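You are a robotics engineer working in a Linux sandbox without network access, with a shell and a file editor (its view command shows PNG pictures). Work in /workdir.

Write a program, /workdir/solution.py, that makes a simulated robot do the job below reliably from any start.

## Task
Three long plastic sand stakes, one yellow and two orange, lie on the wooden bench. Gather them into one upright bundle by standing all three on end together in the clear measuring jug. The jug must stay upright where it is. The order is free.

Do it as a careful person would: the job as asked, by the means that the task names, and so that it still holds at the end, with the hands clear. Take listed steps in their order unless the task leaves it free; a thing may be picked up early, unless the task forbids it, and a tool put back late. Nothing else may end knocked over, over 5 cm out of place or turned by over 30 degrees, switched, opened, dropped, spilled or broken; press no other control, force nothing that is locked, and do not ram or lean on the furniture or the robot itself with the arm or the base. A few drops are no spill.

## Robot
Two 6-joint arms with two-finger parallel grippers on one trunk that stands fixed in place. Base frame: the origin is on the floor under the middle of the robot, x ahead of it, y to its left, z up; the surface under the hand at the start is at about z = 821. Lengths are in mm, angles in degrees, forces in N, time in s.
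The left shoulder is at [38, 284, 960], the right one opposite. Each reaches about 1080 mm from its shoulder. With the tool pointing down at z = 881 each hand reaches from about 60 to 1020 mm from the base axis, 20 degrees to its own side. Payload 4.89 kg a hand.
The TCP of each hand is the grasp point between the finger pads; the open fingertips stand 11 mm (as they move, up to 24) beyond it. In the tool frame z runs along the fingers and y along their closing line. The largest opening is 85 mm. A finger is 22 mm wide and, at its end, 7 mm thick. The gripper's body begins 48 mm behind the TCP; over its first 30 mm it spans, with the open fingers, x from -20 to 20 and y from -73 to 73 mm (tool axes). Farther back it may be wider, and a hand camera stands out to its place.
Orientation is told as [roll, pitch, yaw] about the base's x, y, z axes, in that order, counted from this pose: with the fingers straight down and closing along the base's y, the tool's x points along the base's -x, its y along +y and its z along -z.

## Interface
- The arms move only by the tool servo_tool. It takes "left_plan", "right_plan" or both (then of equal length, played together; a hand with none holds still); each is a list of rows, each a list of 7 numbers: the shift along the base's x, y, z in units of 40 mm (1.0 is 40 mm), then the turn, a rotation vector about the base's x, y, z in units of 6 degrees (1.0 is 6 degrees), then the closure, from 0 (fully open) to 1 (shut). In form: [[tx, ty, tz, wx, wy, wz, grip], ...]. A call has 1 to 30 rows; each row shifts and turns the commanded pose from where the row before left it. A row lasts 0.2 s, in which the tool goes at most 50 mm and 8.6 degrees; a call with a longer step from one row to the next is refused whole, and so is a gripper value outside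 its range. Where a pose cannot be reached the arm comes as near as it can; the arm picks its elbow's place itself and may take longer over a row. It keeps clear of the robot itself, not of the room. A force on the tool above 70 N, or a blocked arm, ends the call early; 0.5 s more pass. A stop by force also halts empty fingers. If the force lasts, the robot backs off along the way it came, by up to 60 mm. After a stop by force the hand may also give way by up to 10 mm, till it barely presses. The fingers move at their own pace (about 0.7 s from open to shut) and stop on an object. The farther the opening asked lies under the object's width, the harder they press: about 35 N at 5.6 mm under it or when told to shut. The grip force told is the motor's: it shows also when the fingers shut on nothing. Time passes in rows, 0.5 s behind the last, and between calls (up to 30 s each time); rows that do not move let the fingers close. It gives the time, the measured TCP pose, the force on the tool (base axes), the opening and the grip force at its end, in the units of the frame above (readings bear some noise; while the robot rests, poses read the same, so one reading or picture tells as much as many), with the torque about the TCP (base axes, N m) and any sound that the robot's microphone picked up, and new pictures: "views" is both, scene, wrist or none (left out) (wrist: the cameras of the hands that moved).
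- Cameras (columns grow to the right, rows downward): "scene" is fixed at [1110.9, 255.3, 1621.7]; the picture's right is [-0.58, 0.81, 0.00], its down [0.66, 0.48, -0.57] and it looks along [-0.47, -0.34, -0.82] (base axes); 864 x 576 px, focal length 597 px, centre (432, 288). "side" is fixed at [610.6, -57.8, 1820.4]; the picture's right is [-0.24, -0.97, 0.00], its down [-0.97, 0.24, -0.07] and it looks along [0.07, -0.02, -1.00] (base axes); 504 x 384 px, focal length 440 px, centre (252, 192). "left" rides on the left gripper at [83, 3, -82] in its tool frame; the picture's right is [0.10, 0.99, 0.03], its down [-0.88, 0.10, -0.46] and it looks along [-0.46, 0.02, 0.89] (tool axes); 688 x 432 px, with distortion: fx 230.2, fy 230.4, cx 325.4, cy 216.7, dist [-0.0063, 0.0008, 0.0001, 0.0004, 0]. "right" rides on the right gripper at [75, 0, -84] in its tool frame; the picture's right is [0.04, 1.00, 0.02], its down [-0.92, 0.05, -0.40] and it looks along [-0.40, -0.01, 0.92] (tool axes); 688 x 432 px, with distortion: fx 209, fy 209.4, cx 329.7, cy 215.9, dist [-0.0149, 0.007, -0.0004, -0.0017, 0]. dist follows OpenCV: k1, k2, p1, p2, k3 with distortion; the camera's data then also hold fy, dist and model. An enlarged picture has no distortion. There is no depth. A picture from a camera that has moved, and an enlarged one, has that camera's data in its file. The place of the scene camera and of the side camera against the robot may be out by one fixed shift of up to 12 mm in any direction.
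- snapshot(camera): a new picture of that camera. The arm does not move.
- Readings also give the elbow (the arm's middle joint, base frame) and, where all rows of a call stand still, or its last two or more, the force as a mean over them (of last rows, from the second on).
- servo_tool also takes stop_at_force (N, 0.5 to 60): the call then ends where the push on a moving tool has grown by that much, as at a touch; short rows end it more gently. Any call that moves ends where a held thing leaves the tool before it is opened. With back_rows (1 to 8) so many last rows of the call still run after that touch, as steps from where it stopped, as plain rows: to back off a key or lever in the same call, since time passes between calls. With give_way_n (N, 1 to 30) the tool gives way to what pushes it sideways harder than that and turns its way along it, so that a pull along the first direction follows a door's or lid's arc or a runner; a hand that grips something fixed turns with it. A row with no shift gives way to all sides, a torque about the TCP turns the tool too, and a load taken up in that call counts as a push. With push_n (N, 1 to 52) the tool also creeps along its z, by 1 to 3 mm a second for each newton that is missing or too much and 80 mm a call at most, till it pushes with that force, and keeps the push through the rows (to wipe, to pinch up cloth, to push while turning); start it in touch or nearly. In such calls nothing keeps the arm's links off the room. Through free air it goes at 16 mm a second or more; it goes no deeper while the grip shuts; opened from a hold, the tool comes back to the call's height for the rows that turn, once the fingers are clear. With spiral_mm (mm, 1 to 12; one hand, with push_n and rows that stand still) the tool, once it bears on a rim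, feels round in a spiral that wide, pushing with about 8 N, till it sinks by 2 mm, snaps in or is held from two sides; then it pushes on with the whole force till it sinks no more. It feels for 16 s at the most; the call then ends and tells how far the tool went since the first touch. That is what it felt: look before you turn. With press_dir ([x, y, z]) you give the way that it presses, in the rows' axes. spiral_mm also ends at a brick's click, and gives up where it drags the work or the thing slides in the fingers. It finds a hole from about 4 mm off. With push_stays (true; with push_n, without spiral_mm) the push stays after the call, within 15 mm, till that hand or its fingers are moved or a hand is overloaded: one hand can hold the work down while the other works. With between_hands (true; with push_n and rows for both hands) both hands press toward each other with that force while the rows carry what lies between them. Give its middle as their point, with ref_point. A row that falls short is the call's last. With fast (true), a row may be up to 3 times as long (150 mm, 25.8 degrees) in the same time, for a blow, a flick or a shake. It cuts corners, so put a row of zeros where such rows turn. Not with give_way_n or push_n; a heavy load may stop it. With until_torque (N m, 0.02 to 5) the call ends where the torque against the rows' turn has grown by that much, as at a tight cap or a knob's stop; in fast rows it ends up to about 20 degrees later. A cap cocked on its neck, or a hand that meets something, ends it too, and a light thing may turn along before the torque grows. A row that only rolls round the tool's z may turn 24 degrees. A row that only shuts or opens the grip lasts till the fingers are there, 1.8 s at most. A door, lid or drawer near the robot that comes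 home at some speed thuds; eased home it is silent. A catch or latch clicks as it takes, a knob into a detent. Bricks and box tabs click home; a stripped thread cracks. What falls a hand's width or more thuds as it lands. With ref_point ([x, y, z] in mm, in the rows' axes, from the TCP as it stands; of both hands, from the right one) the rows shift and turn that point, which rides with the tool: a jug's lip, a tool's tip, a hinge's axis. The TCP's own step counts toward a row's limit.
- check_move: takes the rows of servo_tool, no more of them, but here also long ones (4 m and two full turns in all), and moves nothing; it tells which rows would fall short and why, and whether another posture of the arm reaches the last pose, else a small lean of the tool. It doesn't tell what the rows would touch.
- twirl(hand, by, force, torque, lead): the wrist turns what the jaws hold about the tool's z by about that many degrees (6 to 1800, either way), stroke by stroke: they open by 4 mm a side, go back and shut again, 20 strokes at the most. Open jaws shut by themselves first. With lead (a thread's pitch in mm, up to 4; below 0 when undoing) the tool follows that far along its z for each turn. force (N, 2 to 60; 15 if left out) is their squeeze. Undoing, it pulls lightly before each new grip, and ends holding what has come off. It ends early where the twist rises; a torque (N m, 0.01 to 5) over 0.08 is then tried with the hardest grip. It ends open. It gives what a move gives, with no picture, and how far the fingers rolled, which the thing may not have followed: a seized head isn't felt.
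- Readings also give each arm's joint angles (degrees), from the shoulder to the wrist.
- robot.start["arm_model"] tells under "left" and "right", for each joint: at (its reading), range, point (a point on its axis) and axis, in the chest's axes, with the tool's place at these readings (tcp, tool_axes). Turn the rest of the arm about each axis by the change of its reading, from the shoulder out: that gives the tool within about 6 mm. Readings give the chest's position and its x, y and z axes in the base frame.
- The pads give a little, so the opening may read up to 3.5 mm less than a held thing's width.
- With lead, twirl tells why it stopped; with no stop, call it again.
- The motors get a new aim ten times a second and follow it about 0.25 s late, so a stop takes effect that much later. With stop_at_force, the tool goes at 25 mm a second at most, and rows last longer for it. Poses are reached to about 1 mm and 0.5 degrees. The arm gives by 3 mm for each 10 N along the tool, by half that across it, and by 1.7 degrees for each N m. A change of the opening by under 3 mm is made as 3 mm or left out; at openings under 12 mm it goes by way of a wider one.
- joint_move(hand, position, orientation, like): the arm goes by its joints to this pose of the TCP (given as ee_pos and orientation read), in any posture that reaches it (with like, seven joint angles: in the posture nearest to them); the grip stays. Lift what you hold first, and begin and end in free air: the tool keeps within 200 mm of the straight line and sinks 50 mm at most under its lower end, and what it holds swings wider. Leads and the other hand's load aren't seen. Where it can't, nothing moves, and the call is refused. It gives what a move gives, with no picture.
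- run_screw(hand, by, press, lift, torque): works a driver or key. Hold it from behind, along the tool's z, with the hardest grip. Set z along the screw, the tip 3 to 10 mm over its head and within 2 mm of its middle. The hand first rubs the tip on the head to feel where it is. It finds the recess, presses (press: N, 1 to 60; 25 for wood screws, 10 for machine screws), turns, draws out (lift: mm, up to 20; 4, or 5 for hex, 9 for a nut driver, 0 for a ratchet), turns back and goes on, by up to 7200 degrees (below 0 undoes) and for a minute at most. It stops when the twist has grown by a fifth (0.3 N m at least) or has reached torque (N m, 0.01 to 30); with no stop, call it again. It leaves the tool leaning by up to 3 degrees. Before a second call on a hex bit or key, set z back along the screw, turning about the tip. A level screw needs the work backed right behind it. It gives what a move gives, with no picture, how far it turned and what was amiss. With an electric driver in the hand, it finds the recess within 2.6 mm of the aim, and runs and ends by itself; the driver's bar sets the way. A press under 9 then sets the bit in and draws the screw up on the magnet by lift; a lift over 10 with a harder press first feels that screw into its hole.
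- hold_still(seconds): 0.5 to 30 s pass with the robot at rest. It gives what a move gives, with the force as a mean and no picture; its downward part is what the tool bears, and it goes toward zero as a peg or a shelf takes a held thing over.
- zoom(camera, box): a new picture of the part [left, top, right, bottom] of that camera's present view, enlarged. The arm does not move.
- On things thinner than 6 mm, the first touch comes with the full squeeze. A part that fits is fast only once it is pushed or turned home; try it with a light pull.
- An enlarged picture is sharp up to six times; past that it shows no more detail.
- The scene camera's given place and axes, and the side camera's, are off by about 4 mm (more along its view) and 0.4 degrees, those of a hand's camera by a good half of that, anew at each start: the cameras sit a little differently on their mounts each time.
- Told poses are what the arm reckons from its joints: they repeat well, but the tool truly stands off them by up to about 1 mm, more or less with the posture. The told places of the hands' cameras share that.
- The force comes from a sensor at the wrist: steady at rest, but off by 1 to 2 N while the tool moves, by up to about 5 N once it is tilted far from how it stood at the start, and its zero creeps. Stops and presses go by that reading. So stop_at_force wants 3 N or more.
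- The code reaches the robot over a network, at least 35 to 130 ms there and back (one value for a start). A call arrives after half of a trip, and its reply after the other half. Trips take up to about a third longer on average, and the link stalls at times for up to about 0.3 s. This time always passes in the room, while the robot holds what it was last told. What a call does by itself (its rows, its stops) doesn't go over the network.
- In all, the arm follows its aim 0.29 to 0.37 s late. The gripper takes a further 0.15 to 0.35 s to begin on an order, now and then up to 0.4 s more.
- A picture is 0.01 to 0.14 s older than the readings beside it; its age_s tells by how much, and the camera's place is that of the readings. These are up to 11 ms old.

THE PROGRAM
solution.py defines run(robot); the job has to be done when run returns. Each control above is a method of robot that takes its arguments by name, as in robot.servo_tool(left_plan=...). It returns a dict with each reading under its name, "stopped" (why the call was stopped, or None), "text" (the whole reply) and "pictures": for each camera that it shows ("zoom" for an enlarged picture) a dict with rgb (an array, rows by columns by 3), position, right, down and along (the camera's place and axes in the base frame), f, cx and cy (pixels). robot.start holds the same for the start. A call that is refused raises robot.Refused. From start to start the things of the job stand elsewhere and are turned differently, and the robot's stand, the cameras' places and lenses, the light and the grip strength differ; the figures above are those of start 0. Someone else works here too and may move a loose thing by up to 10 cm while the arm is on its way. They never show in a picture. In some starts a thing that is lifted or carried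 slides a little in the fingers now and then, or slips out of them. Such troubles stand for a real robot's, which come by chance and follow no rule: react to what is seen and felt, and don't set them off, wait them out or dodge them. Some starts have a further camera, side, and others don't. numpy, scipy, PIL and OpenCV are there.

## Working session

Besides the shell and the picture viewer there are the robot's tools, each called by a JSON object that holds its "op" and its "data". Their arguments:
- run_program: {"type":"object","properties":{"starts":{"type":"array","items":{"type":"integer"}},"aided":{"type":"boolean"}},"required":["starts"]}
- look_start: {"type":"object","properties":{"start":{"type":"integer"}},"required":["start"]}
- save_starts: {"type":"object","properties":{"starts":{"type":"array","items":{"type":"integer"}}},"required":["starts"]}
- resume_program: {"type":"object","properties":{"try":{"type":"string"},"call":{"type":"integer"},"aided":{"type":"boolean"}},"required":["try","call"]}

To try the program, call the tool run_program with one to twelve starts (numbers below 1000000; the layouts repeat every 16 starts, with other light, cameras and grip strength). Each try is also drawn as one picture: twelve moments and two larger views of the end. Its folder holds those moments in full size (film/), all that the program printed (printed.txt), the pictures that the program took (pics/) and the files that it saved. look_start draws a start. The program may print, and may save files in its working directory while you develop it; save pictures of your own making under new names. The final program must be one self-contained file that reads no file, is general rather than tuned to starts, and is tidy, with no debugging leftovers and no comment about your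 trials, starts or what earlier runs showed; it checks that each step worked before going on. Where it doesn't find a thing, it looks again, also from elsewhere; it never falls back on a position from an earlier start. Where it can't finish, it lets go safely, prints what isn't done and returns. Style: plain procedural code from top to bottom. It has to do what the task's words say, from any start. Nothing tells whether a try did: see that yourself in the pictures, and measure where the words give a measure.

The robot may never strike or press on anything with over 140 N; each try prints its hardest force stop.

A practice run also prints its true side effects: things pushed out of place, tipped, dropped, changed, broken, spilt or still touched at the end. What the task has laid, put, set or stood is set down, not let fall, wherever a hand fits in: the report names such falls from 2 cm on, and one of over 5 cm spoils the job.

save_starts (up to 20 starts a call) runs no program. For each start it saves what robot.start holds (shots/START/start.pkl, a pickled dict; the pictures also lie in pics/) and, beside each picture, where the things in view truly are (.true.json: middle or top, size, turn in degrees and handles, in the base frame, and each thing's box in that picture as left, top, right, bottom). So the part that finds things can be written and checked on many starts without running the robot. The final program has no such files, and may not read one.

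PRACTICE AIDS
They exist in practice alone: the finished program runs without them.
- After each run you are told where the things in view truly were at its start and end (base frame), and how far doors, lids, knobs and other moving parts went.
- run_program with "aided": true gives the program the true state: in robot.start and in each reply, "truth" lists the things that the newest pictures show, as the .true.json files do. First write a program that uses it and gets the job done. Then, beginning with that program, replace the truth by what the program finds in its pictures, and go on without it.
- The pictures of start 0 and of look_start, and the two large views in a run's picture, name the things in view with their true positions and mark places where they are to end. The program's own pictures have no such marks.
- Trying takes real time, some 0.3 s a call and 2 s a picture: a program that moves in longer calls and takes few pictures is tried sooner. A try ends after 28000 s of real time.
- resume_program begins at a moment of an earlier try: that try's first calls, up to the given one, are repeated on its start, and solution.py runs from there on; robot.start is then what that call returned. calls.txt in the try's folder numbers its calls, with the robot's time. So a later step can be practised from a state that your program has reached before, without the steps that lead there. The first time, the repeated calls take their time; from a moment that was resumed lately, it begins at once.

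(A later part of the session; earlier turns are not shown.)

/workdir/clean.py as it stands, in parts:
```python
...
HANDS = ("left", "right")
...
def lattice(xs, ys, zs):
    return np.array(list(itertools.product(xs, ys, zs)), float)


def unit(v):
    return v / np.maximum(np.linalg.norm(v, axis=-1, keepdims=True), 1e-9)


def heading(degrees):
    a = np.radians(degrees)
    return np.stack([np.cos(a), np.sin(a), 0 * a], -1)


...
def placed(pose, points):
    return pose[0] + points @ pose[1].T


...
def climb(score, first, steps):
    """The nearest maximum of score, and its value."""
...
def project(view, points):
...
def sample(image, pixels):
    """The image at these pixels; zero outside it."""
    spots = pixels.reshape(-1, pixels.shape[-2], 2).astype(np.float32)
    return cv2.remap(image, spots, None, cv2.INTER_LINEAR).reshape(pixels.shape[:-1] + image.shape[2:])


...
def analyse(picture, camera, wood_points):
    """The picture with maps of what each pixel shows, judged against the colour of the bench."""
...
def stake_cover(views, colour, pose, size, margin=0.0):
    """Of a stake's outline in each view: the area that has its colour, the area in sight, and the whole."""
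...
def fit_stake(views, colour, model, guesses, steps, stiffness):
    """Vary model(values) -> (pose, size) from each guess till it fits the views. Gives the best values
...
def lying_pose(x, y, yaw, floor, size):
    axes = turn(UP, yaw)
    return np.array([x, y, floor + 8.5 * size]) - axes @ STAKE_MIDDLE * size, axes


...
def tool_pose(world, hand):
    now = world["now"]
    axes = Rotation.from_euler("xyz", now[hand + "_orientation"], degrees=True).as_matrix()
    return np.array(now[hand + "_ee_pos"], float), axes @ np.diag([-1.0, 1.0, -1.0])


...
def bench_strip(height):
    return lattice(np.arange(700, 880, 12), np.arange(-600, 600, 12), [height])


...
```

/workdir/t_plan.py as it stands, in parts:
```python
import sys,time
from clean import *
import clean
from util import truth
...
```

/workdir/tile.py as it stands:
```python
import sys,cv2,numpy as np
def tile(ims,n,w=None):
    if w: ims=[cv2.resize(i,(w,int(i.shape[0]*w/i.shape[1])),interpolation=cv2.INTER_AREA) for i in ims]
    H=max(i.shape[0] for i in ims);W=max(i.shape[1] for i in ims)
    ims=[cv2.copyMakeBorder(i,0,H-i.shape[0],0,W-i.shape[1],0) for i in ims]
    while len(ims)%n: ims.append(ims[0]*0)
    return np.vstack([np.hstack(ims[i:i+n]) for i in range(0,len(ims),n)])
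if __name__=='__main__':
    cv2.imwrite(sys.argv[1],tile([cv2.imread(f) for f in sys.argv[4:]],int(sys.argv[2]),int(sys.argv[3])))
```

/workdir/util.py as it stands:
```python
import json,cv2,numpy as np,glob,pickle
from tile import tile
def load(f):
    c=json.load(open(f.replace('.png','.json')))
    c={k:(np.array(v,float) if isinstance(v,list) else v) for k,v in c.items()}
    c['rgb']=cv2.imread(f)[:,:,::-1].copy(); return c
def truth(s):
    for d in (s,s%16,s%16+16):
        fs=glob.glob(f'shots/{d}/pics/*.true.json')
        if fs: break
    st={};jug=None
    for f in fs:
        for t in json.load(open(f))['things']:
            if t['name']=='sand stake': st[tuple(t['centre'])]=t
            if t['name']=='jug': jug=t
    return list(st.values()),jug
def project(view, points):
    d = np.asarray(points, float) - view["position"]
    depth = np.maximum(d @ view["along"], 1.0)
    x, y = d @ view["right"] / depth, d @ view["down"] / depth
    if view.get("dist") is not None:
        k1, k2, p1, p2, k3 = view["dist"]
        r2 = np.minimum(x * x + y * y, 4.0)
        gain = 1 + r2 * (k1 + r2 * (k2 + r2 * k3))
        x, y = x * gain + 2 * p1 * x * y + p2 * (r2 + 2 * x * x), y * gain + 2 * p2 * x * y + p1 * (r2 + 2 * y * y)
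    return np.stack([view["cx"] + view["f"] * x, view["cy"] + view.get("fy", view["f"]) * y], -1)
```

{"op": "run_program", "data": {"starts": [0,1,2], "aided": true}}

```text
start 0: the program ran to its end; ended at 220 s after 110 calls; force stops 0; side effects: none; picture: runs/015_start0/film.png
truly, at the start (base frame, mm): sand stake middle [784.0, -345.0, 829.0], turned 126.0 degrees; jug top [893.0, -62.0, 826.0], turned -179.0 degrees; recycling stand middle [-1177.0, -562.0, 327.0], turned 174.0 degrees; sand stake middle [830.0, 138.0, 829.0], turned 45.0 degrees; sand stake middle [706.0, 171.0, 829.0], turned -100.0 degrees; clothes peg jaw middle [891.0, -340.0, 833.0], turned to -0.0 degrees (shut 0.0, open 13.0); clothes peg middle [891.0, -335.0, 827.0], turned 90.0 degrees; clothes peg jaw middle [925.0, -351.0, 833.0], turned to -0.0 degrees (shut 0.0, open 13.0); clothes peg middle [923.0, -348.0, 827.0], turned 120.0 degrees; clothes peg jaw middle [938.0, -327.0, 833.0], turned to -0.0 degrees (shut 0.0, open 13.0); clothes peg middle [941.0, -331.0, 827.0], turned -61.0 degrees; rechargeable cell middle [930.0, -450.0, 831.0], turned -96.0 degrees; peg tray middle [951.0, -351.0, 832.0], turned -96.0 degrees; rechargeable cell middle [927.0, -476.0, 831.0], turned -96.0 degrees; battery drawer middle [825.0, -272.0, 712.0], slid to 0.0 (shut 0.0, open 335.0); rechargeable cell middle [924.0, -501.0, 831.0], turned -96.0 degrees
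truly, at the end (base frame, mm): sand stake middle [902.0, -51.0, 910.0], turned -159.0 degrees; jug top [893.0, -62.0, 826.0], turned 180.0 degrees; recycling stand middle [-1177.0, -562.0, 327.0], turned 174.0 degrees; sand stake middle [916.0, -75.0, 917.0], turned 163.0 degrees; sand stake middle [932.0, -61.0, 919.0], turned -157.0 degrees; yellow wind-up lantern light button middle [912.0, -619.0, 957.0], slid to -0.0 (shut 0.0, open 3.0); clothes peg jaw middle [891.0, -340.0, 833.0], turned to -0.0 degrees (shut 0.0, open 13.0); clothes peg middle [891.0, -335.0, 827.0], turned 90.0 degrees; yellow wind-up lantern bail middle [943.0, -622.0, 944.0], turned to -0.0 degrees (shut 0.0, open 90.0); wind-up lantern crank middle [864.0, -613.0, 862.0], turned to -0.0 degrees (shut 0.0, open 360.0); clothes peg jaw middle [925.0, -351.0, 833.0], turned to -0.0 degrees (shut 0.0, open 13.0); clothes peg middle [923.0, -348.0, 827.0], turned 120.0 degrees; rechargeable cell middle [930.0, -450.0, 831.0], turned -96.0 degrees; rechargeable cell middle [927.0, -476.0, 831.0], turned -96.0 degrees; wind-up lantern middle [912.0, -619.0, 887.0], turned -96.0 degrees; rechargeable cell middle [924.0, -501.0, 831.0], turned -96.0 degrees
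truly, parts that move: clothes peg jaw turns from 0 (shut) to 13 (open) degrees: -0 at the start, -0 to -0 on the way, -0 at the end; clothes peg jaw turns from 0 (shut) to 13 (open) degrees: -0 at the start, -0 to -0 on the way, -0 at the end; clothes peg jaw turns from 0 (shut) to 13 (open) degrees: -0 at the start, -0 to -0 on the way, -0 at the end; battery drawer slides from 0 (shut) to 335 (open) mm: 0 at the start, 0 to 0 on the way, 0 at the end; yellow wind-up lantern light button slides from 0 (shut) to 3 (open) mm: -0 at the start, -0 to -0 on the way, -0 at the end; yellow wind-up lantern bail turns from 0 (shut) to 90 (open) degrees: -0 at the start, -0 to -0 on the way, -0 at the end; wind-up lantern crank turns from 0 (shut) to 360 (open) degrees: -0 at the start, -0 to -0 on the way, -0 at the end; token drawer slides from 0 (shut) to 335 (open) mm: 0 at the start, 0 to 0 on the way, 0 at the end
  standing []
left tilt 0 floor err 0.3 gap 3.5
  above [([913.0, -66.0, 1088.0], -136.0, 90)] [913.  -62.  832.2]
  down [([913.0, -64.0, 919.0], -36.0, 90)] [-0.4 -0.3  1.3]
  standing [([910.0, -64.0, 919.0], -4.0, 92)]
right tilt 0 floor err 0.4 gap 3.5
  above [([896.0, -62.0, 1088.0], -1.0, 94)] [892.  -62.  832.2]
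  down [([896.0, -62.0, 1077.0], -2.0, 95), ([911.0, -64.0, 919.0], -6.0, 91)] [ -0.7   0.6 157.5]
  standing [([930.0, -60.0, 919.0], -165.0, 80)]
left tilt 0 floor err 0.3 gap 3.5
  above [([873.0, -63.0, 1087.0], -1.0, 92)] [871.  -62.  832.2]
  down [([874.0, -64.0, 918.0], -2.0, 93), ([930.0, -60.0, 919.0], -166.0, 80)] [-0.2 -0.2  0.9]
  standing [([876.0, -64.0, 918.0], -4.0, 92), ([930.0, -60.0, 919.0], -165.0, 80)]
left tilt 0 floor err 0.4 gap 3.5
carry failed stopped in row 4 (left hand): the held thing left the tool; the commanded pose is now the measured one 71.10000000000002
  standing [([876.0, -64.0, 918.0], -4.0, 92), ([930.0, -60.0, 919.0], -165.0, 80)]
left tilt 0 floor err 0.1 gap 3.5
carry failed stopped in row 4 (left hand): the held thing left the tool; the commanded pose is now the measured one 70.89999999999998
  standing [([876.0, -64.0, 918.0], -4.0, 92), ([930.0, -60.0, 919.0], -165.0, 80)]
left tilt 0 floor err 0.4 gap 3.5
  above [([854.0, -63.0, 1087.0], -2.0, 94)] [850.  -62.  832.2]
  down [([855.0, -63.0, 1075.0], -1.0, 94), ([877.0, -64.0, 918.0], -6.0, 91), ([930.0, -60.0, 919.0], -166.0, 79)] [ -1.1   1.2 156.8]
  standing [([902.0, -51.0, 910.0], -159.0, 61), ([916.0, -75.0, 917.0], 163.0, 70), ([932.0, -61.0, 919.0], -157.0, 75)]

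start 1: the program ran to its end; ended at 217 s after 103 calls; force stops 0; side effects: none; picture: runs/015_start1/film.png
truly, at the start (base frame, mm): sand stake middle [784.0, -425.0, 859.0], turned 148.0 degrees; jug top [742.0, -150.0, 855.0], turned 136.0 degrees; sand stake middle [775.0, 208.0, 859.0], turned -100.0 degrees; sand stake middle [685.0, 241.0, 859.0], turned -95.0 degrees; measuring jug middle [732.0, -140.0, 921.0], turned 136.0 degrees; clothes peg jaw middle [899.0, -262.0, 865.0], turned to -0.0 degrees (shut 0.0, open 13.0); clothes peg middle [898.0, -256.0, 858.0], turned 98.0 degrees; clothes peg jaw middle [936.0, -268.0, 865.0], turned to -0.0 degrees (shut 0.0, open 13.0); clothes peg middle [933.0, -264.0, 858.0], turned 129.0 degrees; clothes peg jaw middle [945.0, -240.0, 865.0], turned to -0.0 degrees (shut 0.0, open 13.0); rechargeable cell middle [955.0, -368.0, 862.0], turned -88.0 degrees; clothes peg middle [949.0, -244.0, 858.0], turned -53.0 degrees; soap bar middle [894.0, 285.0, 889.0], turned -177.0 degrees; yellow wind-up lantern light button middle [962.0, -544.0, 992.0], slid to -0.0 (shut 0.0, open 3.0); rechargeable cell middle [956.0, -395.0, 862.0], turned -88.0 degrees; wind-up lantern crank middle [912.0, -546.0, 893.0], turned to -0.0 degrees (shut 0.0, open 360.0)
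truly, at the end (base frame, mm): sand stake middle [703.0, -151.0, 960.0], turned 0.0 degrees; jug top [742.0, -148.0, 855.0], turned 136.0 degrees; sand stake middle [745.0, -151.0, 951.0], turned -41.0 degrees; sand stake middle [735.0, -119.0, 951.0], turned -72.0 degrees
truly, parts that move: clothes peg jaw turns from 0 (shut) to 13 (open) degrees: -0 at the start, -0 to -0 on the way, -0 at the end; clothes peg jaw turns from 0 (shut) to 13 (open) degrees: -0 at the start, -0 to -0 on the way, -0 at the end; clothes peg jaw turns from 0 (shut) to 13 (open) degrees: -0 at the start, -0 to -0 on the way, -0 at the end; yellow wind-up lantern light button slides from 0 (shut) to 3 (open) mm: -0 at the start, -0 to -0 on the way, -0 at the end; wind-up lantern crank turns from 0 (shut) to 360 (open) degrees: -0 at the start, -0 to -0 on the way, -0 at the end; clothes peg jaw turns from 0 (shut) to 13 (open) degrees: -0 at the start, -0 to -0 on the way, -0 at the end; token drawer slides from 0 (shut) to 348 (open) mm: 0 at the start, 0 to 0 on the way, 0 at the end; laundry scale tare button slides from 0 (shut) to 3 (open) mm: -0 at the start, -0 to -0 on the way, -0 at the end
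  standing []
left tilt 0 floor err 0.8 gap 4.0
carry failed stopped in row 5 (left hand): the held thing left the tool; the commanded pose is now the measured one 214.5999999999999
  standing []
left tilt 0 floor err 0.8 gap 0.0
  standing []
left tilt 0 floor err 0.7 gap 4.0
carry failed stopped in row 5 (left hand): the held thing left the tool; the commanded pose is now the measured one 229.9000000000001
  standing []
left tilt 180 floor err 0.8 gap 19.5
  above [([773.0, -149.0, 1121.0], 1.0, 79)] [ 762.  -150.   862.6]
  down [([773.0, -148.0, 1085.0], 1.0, 79)] [ -1.4  -0.6 132.8]
  standing [([735.0, -109.0, 952.0], -92.0, 84)]
left tilt 0 floor err 0.7 gap 4.0
  above [([742.0, -151.0, 1118.0], 12.0, 90)] [ 741.  -150.   862.6]
  down [([743.0, -151.0, 951.0], 3.0, 91), ([735.0, -119.0, 951.0], -64.0, 90)] [0.2 0.3 2.8]
  standing [([744.0, -151.0, 951.0], -179.0, 90), ([735.0, -119.0, 951.0], -79.0, 90)]
right tilt 0 floor err 0.2 gap 4.0
  above [([722.0, -153.0, 1122.0], 2.0, 93)] [ 720.  -150.   862.6]
  down [([723.0, -151.0, 965.0], 1.0, 94), ([744.0, -152.0, 951.0], 24.0, 90), ([735.0, -119.0, 951.0], -66.0, 90)] [-1.1  0.5 12.4]
  standing [([703.0, -151.0, 960.0], 0.0, 105), ([745.0, -151.0, 951.0], -41.0, 90), ([735.0, -119.0, 951.0], -72.0, 90)]

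start 2: the program ran to its end; ended at 149 s after 67 calls; force stops 0; side effects: none; picture: runs/015_start2/film.png
truly, at the start (base frame, mm): sand stake middle [719.0, -291.0, 831.0], turned -84.0 degrees; jug top [759.0, -59.0, 826.0], turned -2.0 degrees; sand stake middle [770.0, 311.0, 831.0], turned -99.0 degrees; sand stake middle [866.0, 370.0, 831.0], turned 100.0 degrees; measuring jug middle [773.0, -59.0, 891.0], turned -2.0 degrees; clothes peg jaw middle [975.0, -242.0, 835.0], turned to -0.0 degrees (shut 0.0, open 13.0); clothes peg middle [974.0, -238.0, 829.0], turned 98.0 degrees; battery drawer middle [899.0, -183.0, 712.0], slid to 0.0 (shut 0.0, open 340.0); clothes peg jaw middle [1011.0, -249.0, 835.0], turned to -0.0 degrees (shut 0.0, open 13.0); clothes peg middle [1008.0, -245.0, 829.0], turned 128.0 degrees
truly, at the end (base frame, mm): sand stake middle [780.0, -60.0, 921.0], turned 179.0 degrees; jug top [759.0, -59.0, 826.0], turned -2.0 degrees; sand stake middle [758.0, -60.0, 921.0], turned 179.0 degrees; sand stake middle [736.0, -60.0, 921.0], turned 179.0 degrees
truly, parts that move: clothes peg jaw turns from 0 (shut) to 13 (open) degrees: -0 at the start, -0 to -0 on the way, -0 at the end; battery drawer slides from 0 (shut) to 340 (open) mm: 0 at the start, 0 to 0 on the way, 0 at the end; clothes peg jaw turns from 0 (shut) to 13 (open) degrees: -0 at the start, -0 to -0 on the way, -0 at the end; clothes peg jaw turns from 0 (shut) to 13 (open) degrees: -0 at the start, -0 to -0 on the way, -0 at the end; clothes peg jaw turns from 0 (shut) to 13 (open) degrees: -0 at the start, -0 to -0 on the way, -0 at the end; token drawer slides from 0 (shut) to 340 (open) mm: 0 at the start, 0 to 0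 on the way, 0 at the end; laundry scale tare button slides from 0 (shut) to 3 (open) mm: -0 at the start, -0 to -0 on the way, -0 at the end; clothes peg jaw turns from 0 (shut) to 13 (open) degrees: -0 at the start, -0 to -0 on the way, -0 at the end
  standing []
right tilt 0 floor err 0.8 gap 3.6
  above [([779.0, -60.0, 1091.0], 42.0, 90)] [779.  -59.  833.3]
  down [([779.0, -61.0, 921.0], 36.0, 90)] [ 0.  -0.3 -0.5]
  standing [([780.0, -60.0, 921.0], -171.0, 90)]
left tilt 0 floor err 0.8 gap 3.6
  above [([757.0, -61.0, 1091.0], -169.0, 90)] [758.  -59.  833.3]
  down [([780.0, -60.0, 921.0], -153.0, 90), ([758.0, -60.0, 921.0], -156.0, 90)] [-0.3  0.5 -0.3]
  standing [([780.0, -60.0, 921.0], 179.0, 90), ([758.0, -60.0, 921.0], 179.0, 90)]
left tilt 0 floor err 0.7 gap 3.6
  above [([736.0, -61.0, 1091.0], 176.0, 89)] [737.  -59.  833.3]
  down [([780.0, -60.0, 921.0], 98.0, 90), ([758.0, -60.0, 921.0], 98.0, 90), ([737.0, -61.0, 921.0], 166.0, 90)] [ 0.  -0.3 -0.3]
  standing [([780.0, -60.0, 921.0], 179.0, 90), ([758.0, -60.0, 921.0], 179.0, 90), ([736.0, -60.0, 921.0], 179.0, 90)]
```

```bash
cd /workdir && python3 tile.py v/a.png 3 500 runs/015_start{0,1,2}/pics/*zoom.png
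```

```text
(no output)
```

View /workdir/v/a.png

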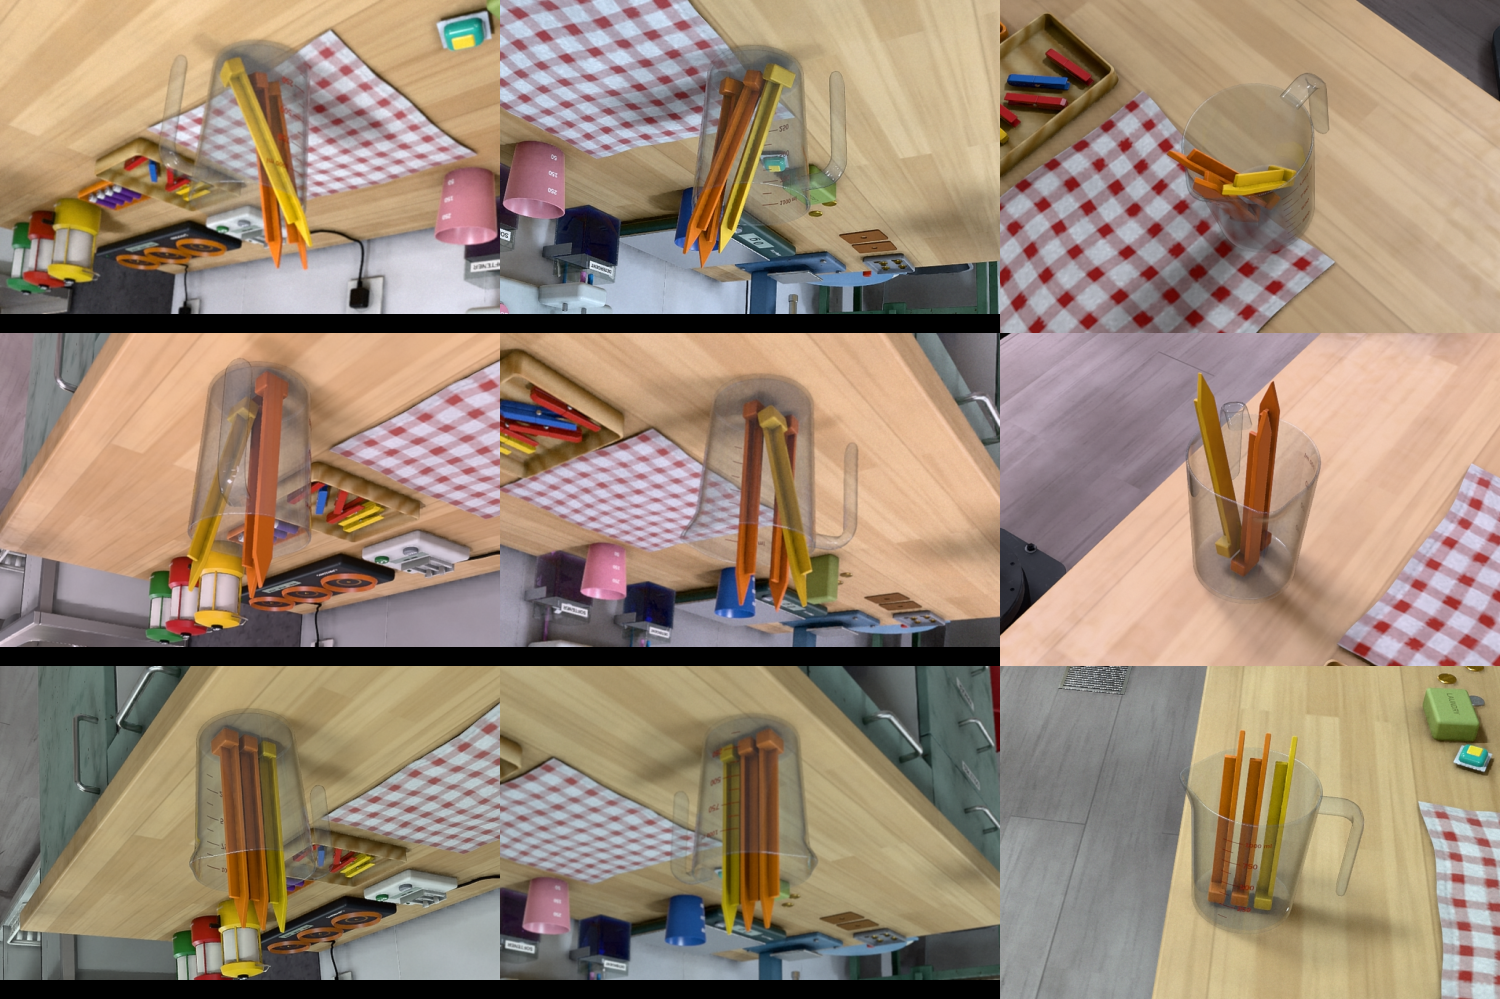

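```bash
cd /workdir
cat > t_fing.py <<'E'
from clean import *
from util import load
import glob,pickle
ims=[]
for s in (0,1,2,3,4,5):
    st=pickle.load(open(f'shots/{s}/start.pkl','rb'))
    for h in ('left',):
        v=st['pictures'][h]; T=tool_pose({'now':st},h); k=3
        im=cv2.resize(np.ascontiguousarray(v['rgb'][:,:,::-1]),None,fx=k,fy=k,interpolation=cv2.INTER_CUBIC)
        for sg in (1,-1):
            P=lattice((-11,11),(sg*42.5,sg*49.5),(11,-26))
            px=project(v,placed(T,P))
            cv2.polylines(im,[cv2.convexHull(np.int32(px*k))],True,(0,255,0),1)
        c=project(v,T[0]).astype(int)
        ims.append(im[(c[1]-50)*k:(c[1]+60)*k,(c[0]-130)*k:(c[0]+130)*k])
cv2.imwrite('v/a.png',np.vstack([np.hstack(ims[i:i+2]) for i in range(0,6,2)]))
E
python3 t_fing.py
```

```text
(no output)
```

View /workdir/v/a.png

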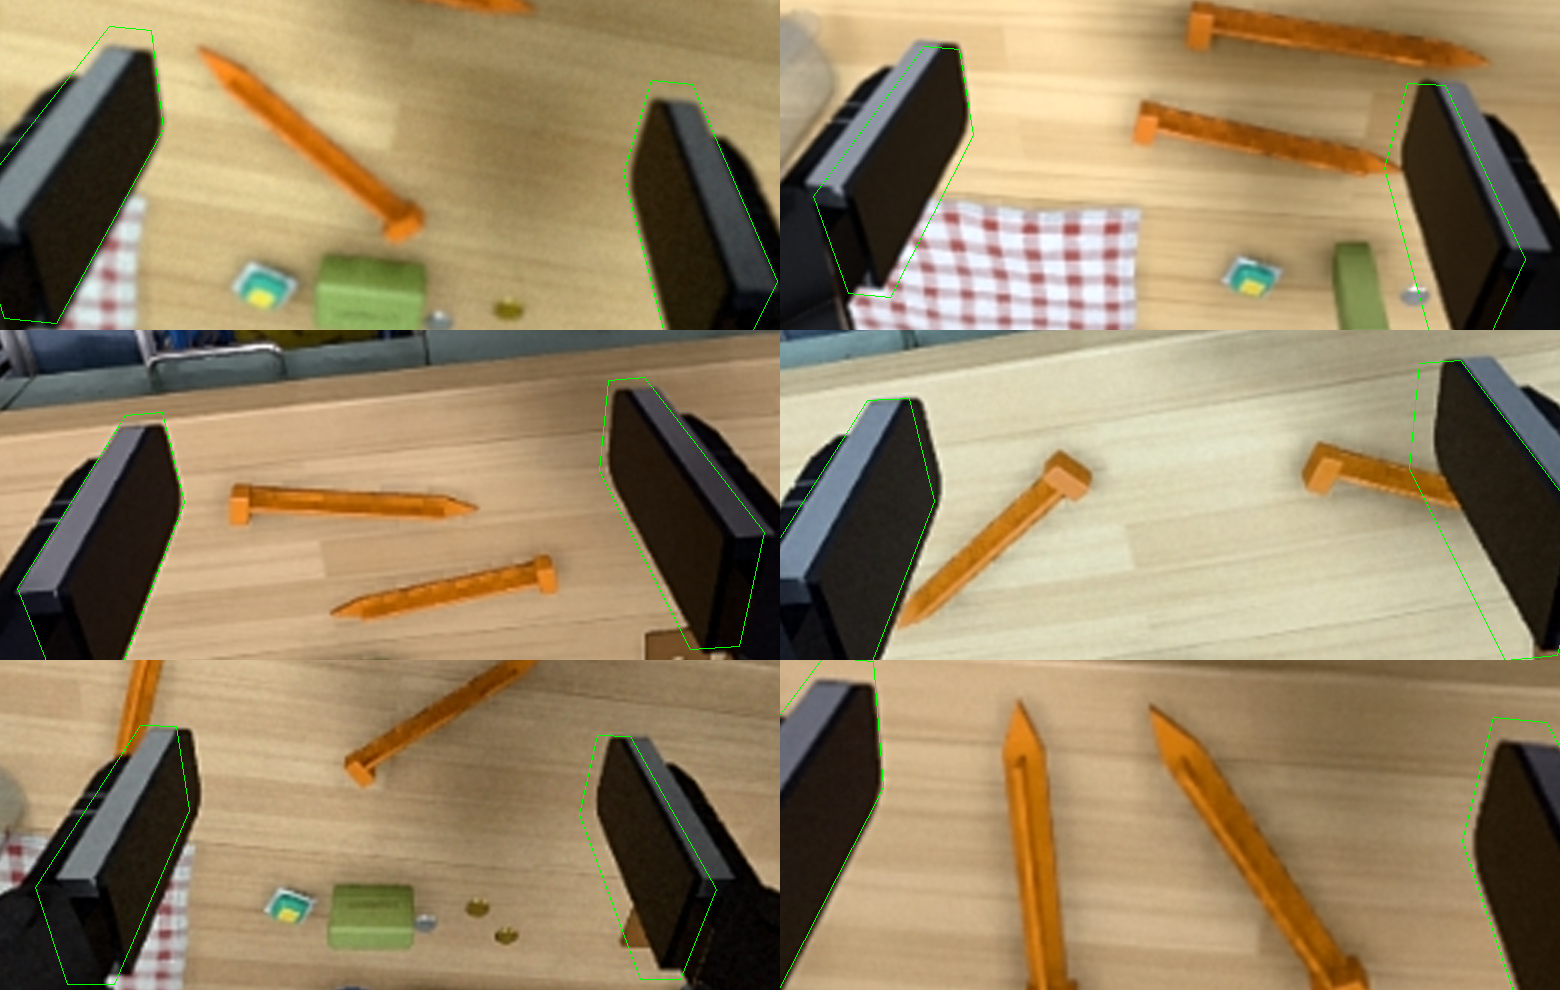

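```bash
cd /workdir && cat > t_fing.py <<'E'
from clean import *
from util import load,truth
import glob,pickle
from multiprocessing import Pool
np.set_printoptions(precision=1, suppress=True, linewidth=200)
def find_mount_shift(pictures, tools):
    corners = np.array([(-11, 42.5, -18), (-11, 42.5, 11), (11, 42.5, 11), (11, 49.5, 11), (11, 49.5, 3)])
    edges = np.linspace(corners[:-1], corners[1:], 12)[1:-1]
    edges = np.hstack([edges, edges[::-1] * (1, -1, 1)])
    images = [cv2.GaussianBlur(np.sqrt(np.float32(p["rgb"][..., 0])), (0, 0), 0.8) for p in pictures]
    def score(shift):
        contrast = 0
        for picture, image, tool in zip(pictures, images, tools):
            pixels = project(picture, placed(tool, edges - shift))
            outward = 1.5 * unit(pixels[-1] - pixels[0])[:, ::-1] * (-1, 1)
            contrast += np.mean(sample(image, pixels + outward) - sample(image, pixels - outward))
        return contrast/len(pictures)
    return climb(score, max(lattice(*[np.arange(-6, 7, 2)] * 3), key=score), (1, 1, 1))
def one(s):
    st=pickle.load(open(f'shots/{s}/start.pkl','rb')); T,J=truth(s); z=T[0]['foot_top_z'][0]; S=T[0]['size'][0]/200; out=[]
    for h in HANDS:
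        v=st['pictures'][h]; tool=tool_pose({'now':st},h)
        sh,sc=find_mount_shift([v],[tool])
        V=[analyse(dict(v,position=v['position']+k*tool[1]@sh),h,bench_strip(z)) for k in (0,1)]
        for t in T:
            pose=lying_pose(*t['centre'][:2],t['yaw'],z,S)
            col=max(('orange','yellow'),key=lambda c:stake_cover(V[1:],c,pose,S)[0][0])
            cov=stake_cover(V[1:],col,pose,S,10)[:,0]
            if cov[1]<0.995*cov[2] or cov[2]<100 or np.linalg.norm(np.array(t['centre'][:2])-v['position'][:2])>350: continue
            r=[]
            for vv in V:
                val,m=fit_stake([vv],col,lambda q:(lying_pose(*q[:3],z,q[3]),q[3]),[np.array([*t['centre'][:2],t['yaw'],S])],(4,4,3,.03),(0,0,0,0))
                e=np.append(val[:2]-t['centre'][:2],0); r+=[*e[:2],e@heading(t['yaw']),(val[3]/S-1)*200]
            out.append([s,h=='left',col=='yellow',*sh,sc,*r])
    return out
if __name__=='__main__':
    R=np.array(sum(Pool(8).map(one,list(range(24))+[1000,1001,500002,500003]),[]))
    print(R[:30]); print(len(R)); print(R.mean(0)); print(R.std(0)); print(abs(R).max(0)); print(R[R[:,2]==1].mean(0)); print(R[R[:,2]==0].mean(0))
E
nproc; python3 t_fing.py
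```

```text
2
[[   0.     1.     0.     1.2    9.6    3.8    0.5    4.1    0.7    3.4   -4.2   -0.6   11.2    7.5   -7.4]
 [   0.     1.     0.     1.2    9.6    3.8    0.5   -1.1   -0.5    0.7   -3.3   -4.6    9.5   -8.5   -5.3]
 [   0.     0.     1.     1.9    9.1    5.9    0.5    4.3    0.    -2.5    4.9   -2.3    9.3    8.8    0.5]
 [   1.     1.     0.     2.7    5.8    6.2    0.9   -4.8   -1.8    2.6   -3.5  -13.2    3.2   -0.8   -7.1]
 [   2.     1.     0.    -5.5   -6.     1.5    0.7   -0.2   -3.2    3.2   -8.3    3.9   -9.1    8.4   -9.2]
 [   2.     0.     1.    13.2   -9.1    4.3    0.9    1.3   -0.5    0.6    3.4  -14.2   -8.5    6.9    0.9]
 [   4.     1.     0.     2.1    5.9   -1.9    0.4   -3.3   -0.2   -1.9   -7.    -3.9    5.7   -6.9   -6.2]
 [   4.     0.     1.     1.6   -6.6    1.3    0.3    0.1   -2.3    2.2    5.7   -2.1   -6.8    7.1    7.6]
 [   5.     1.     0.    -7.8    6.4   -1.9    0.5    5.     1.5    5.    -5.4   14.5    8.1   16.6   -5.4]
 [   6.     1.     0.     5.3    6.7   -4.2    0.1    3.7    3.4    3.9  -12.1    1.4   10.5   10.6  -10.9]
 [   8.     1.     0.     5.8    4.1    9.7    0.7    4.1   -1.7    3.    -4.2   -8.1    2.7   -5.4   -8.7]
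 [   9.     1.     0.    -6.4    6.4   -5.9    0.7    0.7    6.6    6.5   -3.7   11.2   12.8   11.3   -0.2]
 [  10.     1.     0.     1.6    8.7    3.3    0.4    0.5    2.8   -0.6   -4.5   -4.3   11.1    3.7   -5.8]
 [  12.     1.     0.     6.7   -5.5    6.5    0.4   -2.    -3.7    0.5   -2.   -11.5   -9.1   -4.    -6.5]
 [  14.     1.     0.    12.     8.1   -1.5    1.2   -4.9   -1.    -4.6   -9.9  -15.7    7.   -16.8  -10. ]
 [  14.     0.     1.    10.3   -8.     4.8    1.    -0.9   -3.5    2.9    2.2  -14.8  -11.     4.4    0.5]
 [  15.     1.     0.     4.1   -6.     6.5    0.4   -7.7    1.7    7.7   -6.9  -16.    -5.8   15.9  -10.1]
 [  15.     0.     1.     1.4    7.     2.7    0.3    4.2   -3.6    1.2    3.2    0.2    3.7    2.4    3.1]
 [  16.     1.     0.     4.5    7.    -2.7    0.4   -2.2    0.6   -0.2  -11.8   -4.7    7.3   -6.4   -9.4]
 [  16.     0.     1.     0.6    8.4    6.1    0.4    3.6   -1.1   -3.     7.8   -1.3    8.1    7.3    5.1]
 [  17.     1.     0.     9.1   -9.     3.8    1.1   -3.8   -1.3    2.    -3.2  -15.8  -10.7   13.3   -4.9]
 [  17.     1.     0.     9.1   -9.     3.8    1.1   -5.    -2.8    3.2   -6.6  -16.1  -12.4   13.8   -8.8]
 [  18.     1.     0.     0.5   -5.3    4.8    0.4   -0.6   -6.7    6.8   -8.    -5.6  -10.9   11.7  -11. ]
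 [  19.     1.     0.    -0.8    6.7    3.5    0.2    0.6   -0.6   -0.9   -2.    -0.8    8.3    6.6   -4.1]
 [  20.     1.     0.    13.9    8.5    0.8    1.    -1.4    0.6   -1.4   -4.5  -15.9    9.2  -17.1   -4.3]
 [  20.     0.     1.    -1.2   -7.     6.1    0.3   -2.    -1.9    2.2    6.7   -3.8   -7.1    7.6    3.2]
 [  21.     1.     0.     2.8    8.5    1.7    0.4    2.3    2.4    3.3  -10.9   -1.5   11.3    5.1  -12.1]
 [  22.     1.     0.     3.4    6.3   -3.4    0.2    2.8    4.4    4.8   -6.2    1.1   10.1   10.1   -3.9]
 [  22.     0.     1.    -6.2    7.    -1.1    0.9    2.1   -0.3    0.2    2.3    9.3    6.9    9.     3. ]
 [1000.     1.     0.    -0.2    9.5    1.8    0.4   -0.2   -1.8    1.6   -6.5   -1.2    8.7   -8.6   -7.7]]
31
[75.2  0.7  0.3  3.3  2.8  2.4  0.6  0.1 -0.3  1.8 -3.4 -4.8  2.8  4.1 -4.7]
[243.1   0.4   0.4   5.7   7.    3.6   0.3   3.3   2.7   2.8   5.4   8.2   8.6   9.    5.3]
[1001.     1.     1.    14.6    9.6    9.7    1.2    7.7    6.7    7.7   12.1   16.1   13.4   17.1   12.1]
[11.6  0.   1.   2.7  0.1  3.8  0.6  1.6 -1.6  0.5  4.5 -3.6 -0.7  6.7  3. ]
[97.3  1.   0.   3.5  3.8  1.9  0.6 -0.4  0.2  2.3 -6.2 -5.2  4.   3.3 -7.4]
```

```bash
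cd /workdir && sed -i 's/\[:, ::-1\] \* (-1, 1)/[:, ::-1] * (1, -1)/; s/print(R\[:30\])/print(R[:12])/' t_fing.py && python3 t_fing.py; python3 -c "
from util import truth
for s in range(0,16,3): print([t['size'] for t in truth(s)[0]])"
```

```text
[[  0.    1.    0.    1.3  -0.3   2.6   4.    4.1   0.7   3.4  -4.2   0.2   0.7   0.6  -6.4]
 [  0.    1.    0.    1.3  -0.3   2.6   4.   -1.1  -0.5   0.7  -3.3  -4.   -0.6   1.3  -4.9]
 [  0.    0.    1.    0.6  -1.    5.1   3.6   4.3   0.   -2.5   4.9  -0.1  -0.9  -0.7   1.4]
 [  1.    1.    0.   -0.7   1.7  -1.6   3.2  -4.8  -1.8   2.6  -3.5  -2.6   0.1   0.3  -2.8]
 [  2.    1.    0.   -0.6  -0.4   3.    4.2  -0.2  -3.2   3.2  -8.3  -2.4  -3.3   3.6 -10. ]
 [  2.    0.    1.    1.3   0.6   1.9   2.4   1.3  -0.5   0.6   3.4  -1.2   0.4  -0.5   2.2]
 [  4.    1.    0.   -1.3  -2.5   1.    4.2  -3.3  -0.2  -1.9  -7.   -2.6  -2.9   0.6  -7.3]
 [  4.    0.    1.    0.6   2.2   3.8   3.5   0.1  -2.3   2.2   5.7  -2.8   0.6  -0.1   4.7]
 [  5.    1.    0.    0.9  -0.4   3.    4.2   5.    1.5   5.   -5.4   0.9   0.6   1.1  -7.5]
 [  6.    1.    0.    2.3  -0.6   1.7   3.4   3.7   3.4   3.9 -12.1   0.4   3.    3.  -13.2]
 [  8.    1.    0.    1.4  -0.5   2.8   3.9   4.1  -1.7   3.   -4.2   0.8  -2.    2.2  -5.2]
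 [  9.    1.    0.   -0.6  -4.2   2.1   3.4   0.7   6.6   6.5  -3.7  -0.1   2.6   2.6  -5.3]]
33
[71.5  0.8  0.2 -0.2 -0.3  3.1  3.7 -0.1 -0.2  1.6 -3.4 -2.1 -0.2  1.1 -4.8]
[236.1   0.4   0.4   1.6   1.5   2.2   0.5   3.3   2.7   2.8   5.4   2.    1.8   2.    5.2]
[1001.     1.     1.     2.9    4.2    7.2    5.     7.7    6.7    7.7   12.1    5.9    3.5    5.3   13.2]
[11.6  0.   1.   0.3  0.4  4.7  3.2  1.6 -1.6  0.5  4.5 -2.  -0.8 -0.5  2.9]
[90.7  1.   0.  -0.3 -0.5  2.6  3.8 -0.6  0.2  2.  -6.  -2.1 -0.1  1.6 -7.3]
[[186.0, 26.0, 16.0], [186.0, 26.0, 16.0], [186.0, 26.0, 16.0]]
[[189.0, 26.0, 16.0], [189.0, 26.0, 16.0], [189.0, 26.0, 16.0]]
[[187.0, 26.0, 16.0], [187.0, 26.0, 16.0], [187.0, 26.0, 16.0]]
[[186.0, 26.0, 16.0], [186.0, 26.0, 16.0], [186.0, 26.0, 16.0]]
[[184.0, 26.0, 16.0], [184.0, 26.0, 16.0], [184.0, 26.0, 16.0]]
[[186.0, 26.0, 16.0], [186.0, 26.0, 16.0], [186.0, 26.0, 16.0]]
```

```bash
cd /workdir && python3 - <<'E'
s=open('t_fing.py').read()
s=s.replace("corners = np.array([(-11, 42.5, -18), (-11, 42.5, 11), (11, 42.5, 11), (11, 49.5, 11), (11, 49.5, 3)])","corners = np.array([(-X, Y, -18), (-X, Y, Z), (X, Y, Z), (X, 49.5, Z), (X, 49.5, 2)])")
s=s.replace("def find_mount","import sys\nX,Y,Z=map(float,sys.argv[1:4])\ndef find_mount")
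s=s.replace("if __name__","def two(s):\n    st=pickle.load(open(f'shots/{s}/start.pkl','rb'))\n    return [np.append(*find_mount_shift([st['pictures'][h]],[tool_pose({'now':st},h)])) for h in HANDS]\nif __name__")
s=s.replace("print(R[:12]); print(len(R)); ","")
s+="    R=np.array(sum(Pool(2).map(two,list(range(24))+[1000,1001,500002,500003]),[])); print(R.mean(0),R.std(0),R.min(0),R.max(0),R[:,3].mean())\n"
open('t_fing.py','w').write(s)
E
python3 t_fing.py 11 42.5 11 | tail -1; python3 t_fing.py 10.5 43 10 | tail -1;  python3 t_fing.py 11 43 9.5 | tail -1; python3 t_fing.py 10.7 43.2 9.3
```

```text
[-0.1 -0.3  2.9  3.6] [1.9 1.6 2.6 0.6] [-3.7 -4.2 -4.3  2.4] [5.8 3.9 7.9 5. ] 3.632009799991335
[ 0.2 -0.3  1.   4. ] [2.1 1.5 2.6 0.6] [-4.1 -4.3 -5.6  2.8] [6.2 3.9 6.7 5.2] 3.984528367008482
[ 0.2 -0.2  1.   3.7] [2.  1.5 2.7 0.6] [-4.3 -4.3 -5.9  2.1] [6.3 3.9 6.5 5. ] 3.705882251262665
[73.7  0.8  0.2  0.5 -0.4  0.3  3.9  0.1 -0.2  1.6 -3.4 -0.6 -0.4  1.2 -3.4]
[239.4   0.4   0.4   1.5   1.5   2.4   0.5   3.2   2.7   2.9   5.5   2.1   2.    1.7   4.9]
[1001.     1.     1.     3.     4.3    5.     5.     7.7    6.7    7.7   12.1    4.5    4.     3.7   11.5]
[11.6  0.   1.   0.4  0.4  2.5  3.5  1.6 -1.6  0.5  4.5 -0.4 -1.  -0.5  3.8]
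[94.4  1.   0.   0.6 -0.7 -0.5  4.  -0.4  0.3  2.  -6.1 -0.6 -0.3  1.7 -5.8]
[ 0.6 -0.3  0.   3.8] [2.  1.5 2.6 0.5] [-3.8 -4.3 -6.3  2.7] [6.4 4.  5.6 5. ] 3.8487795889377594
```

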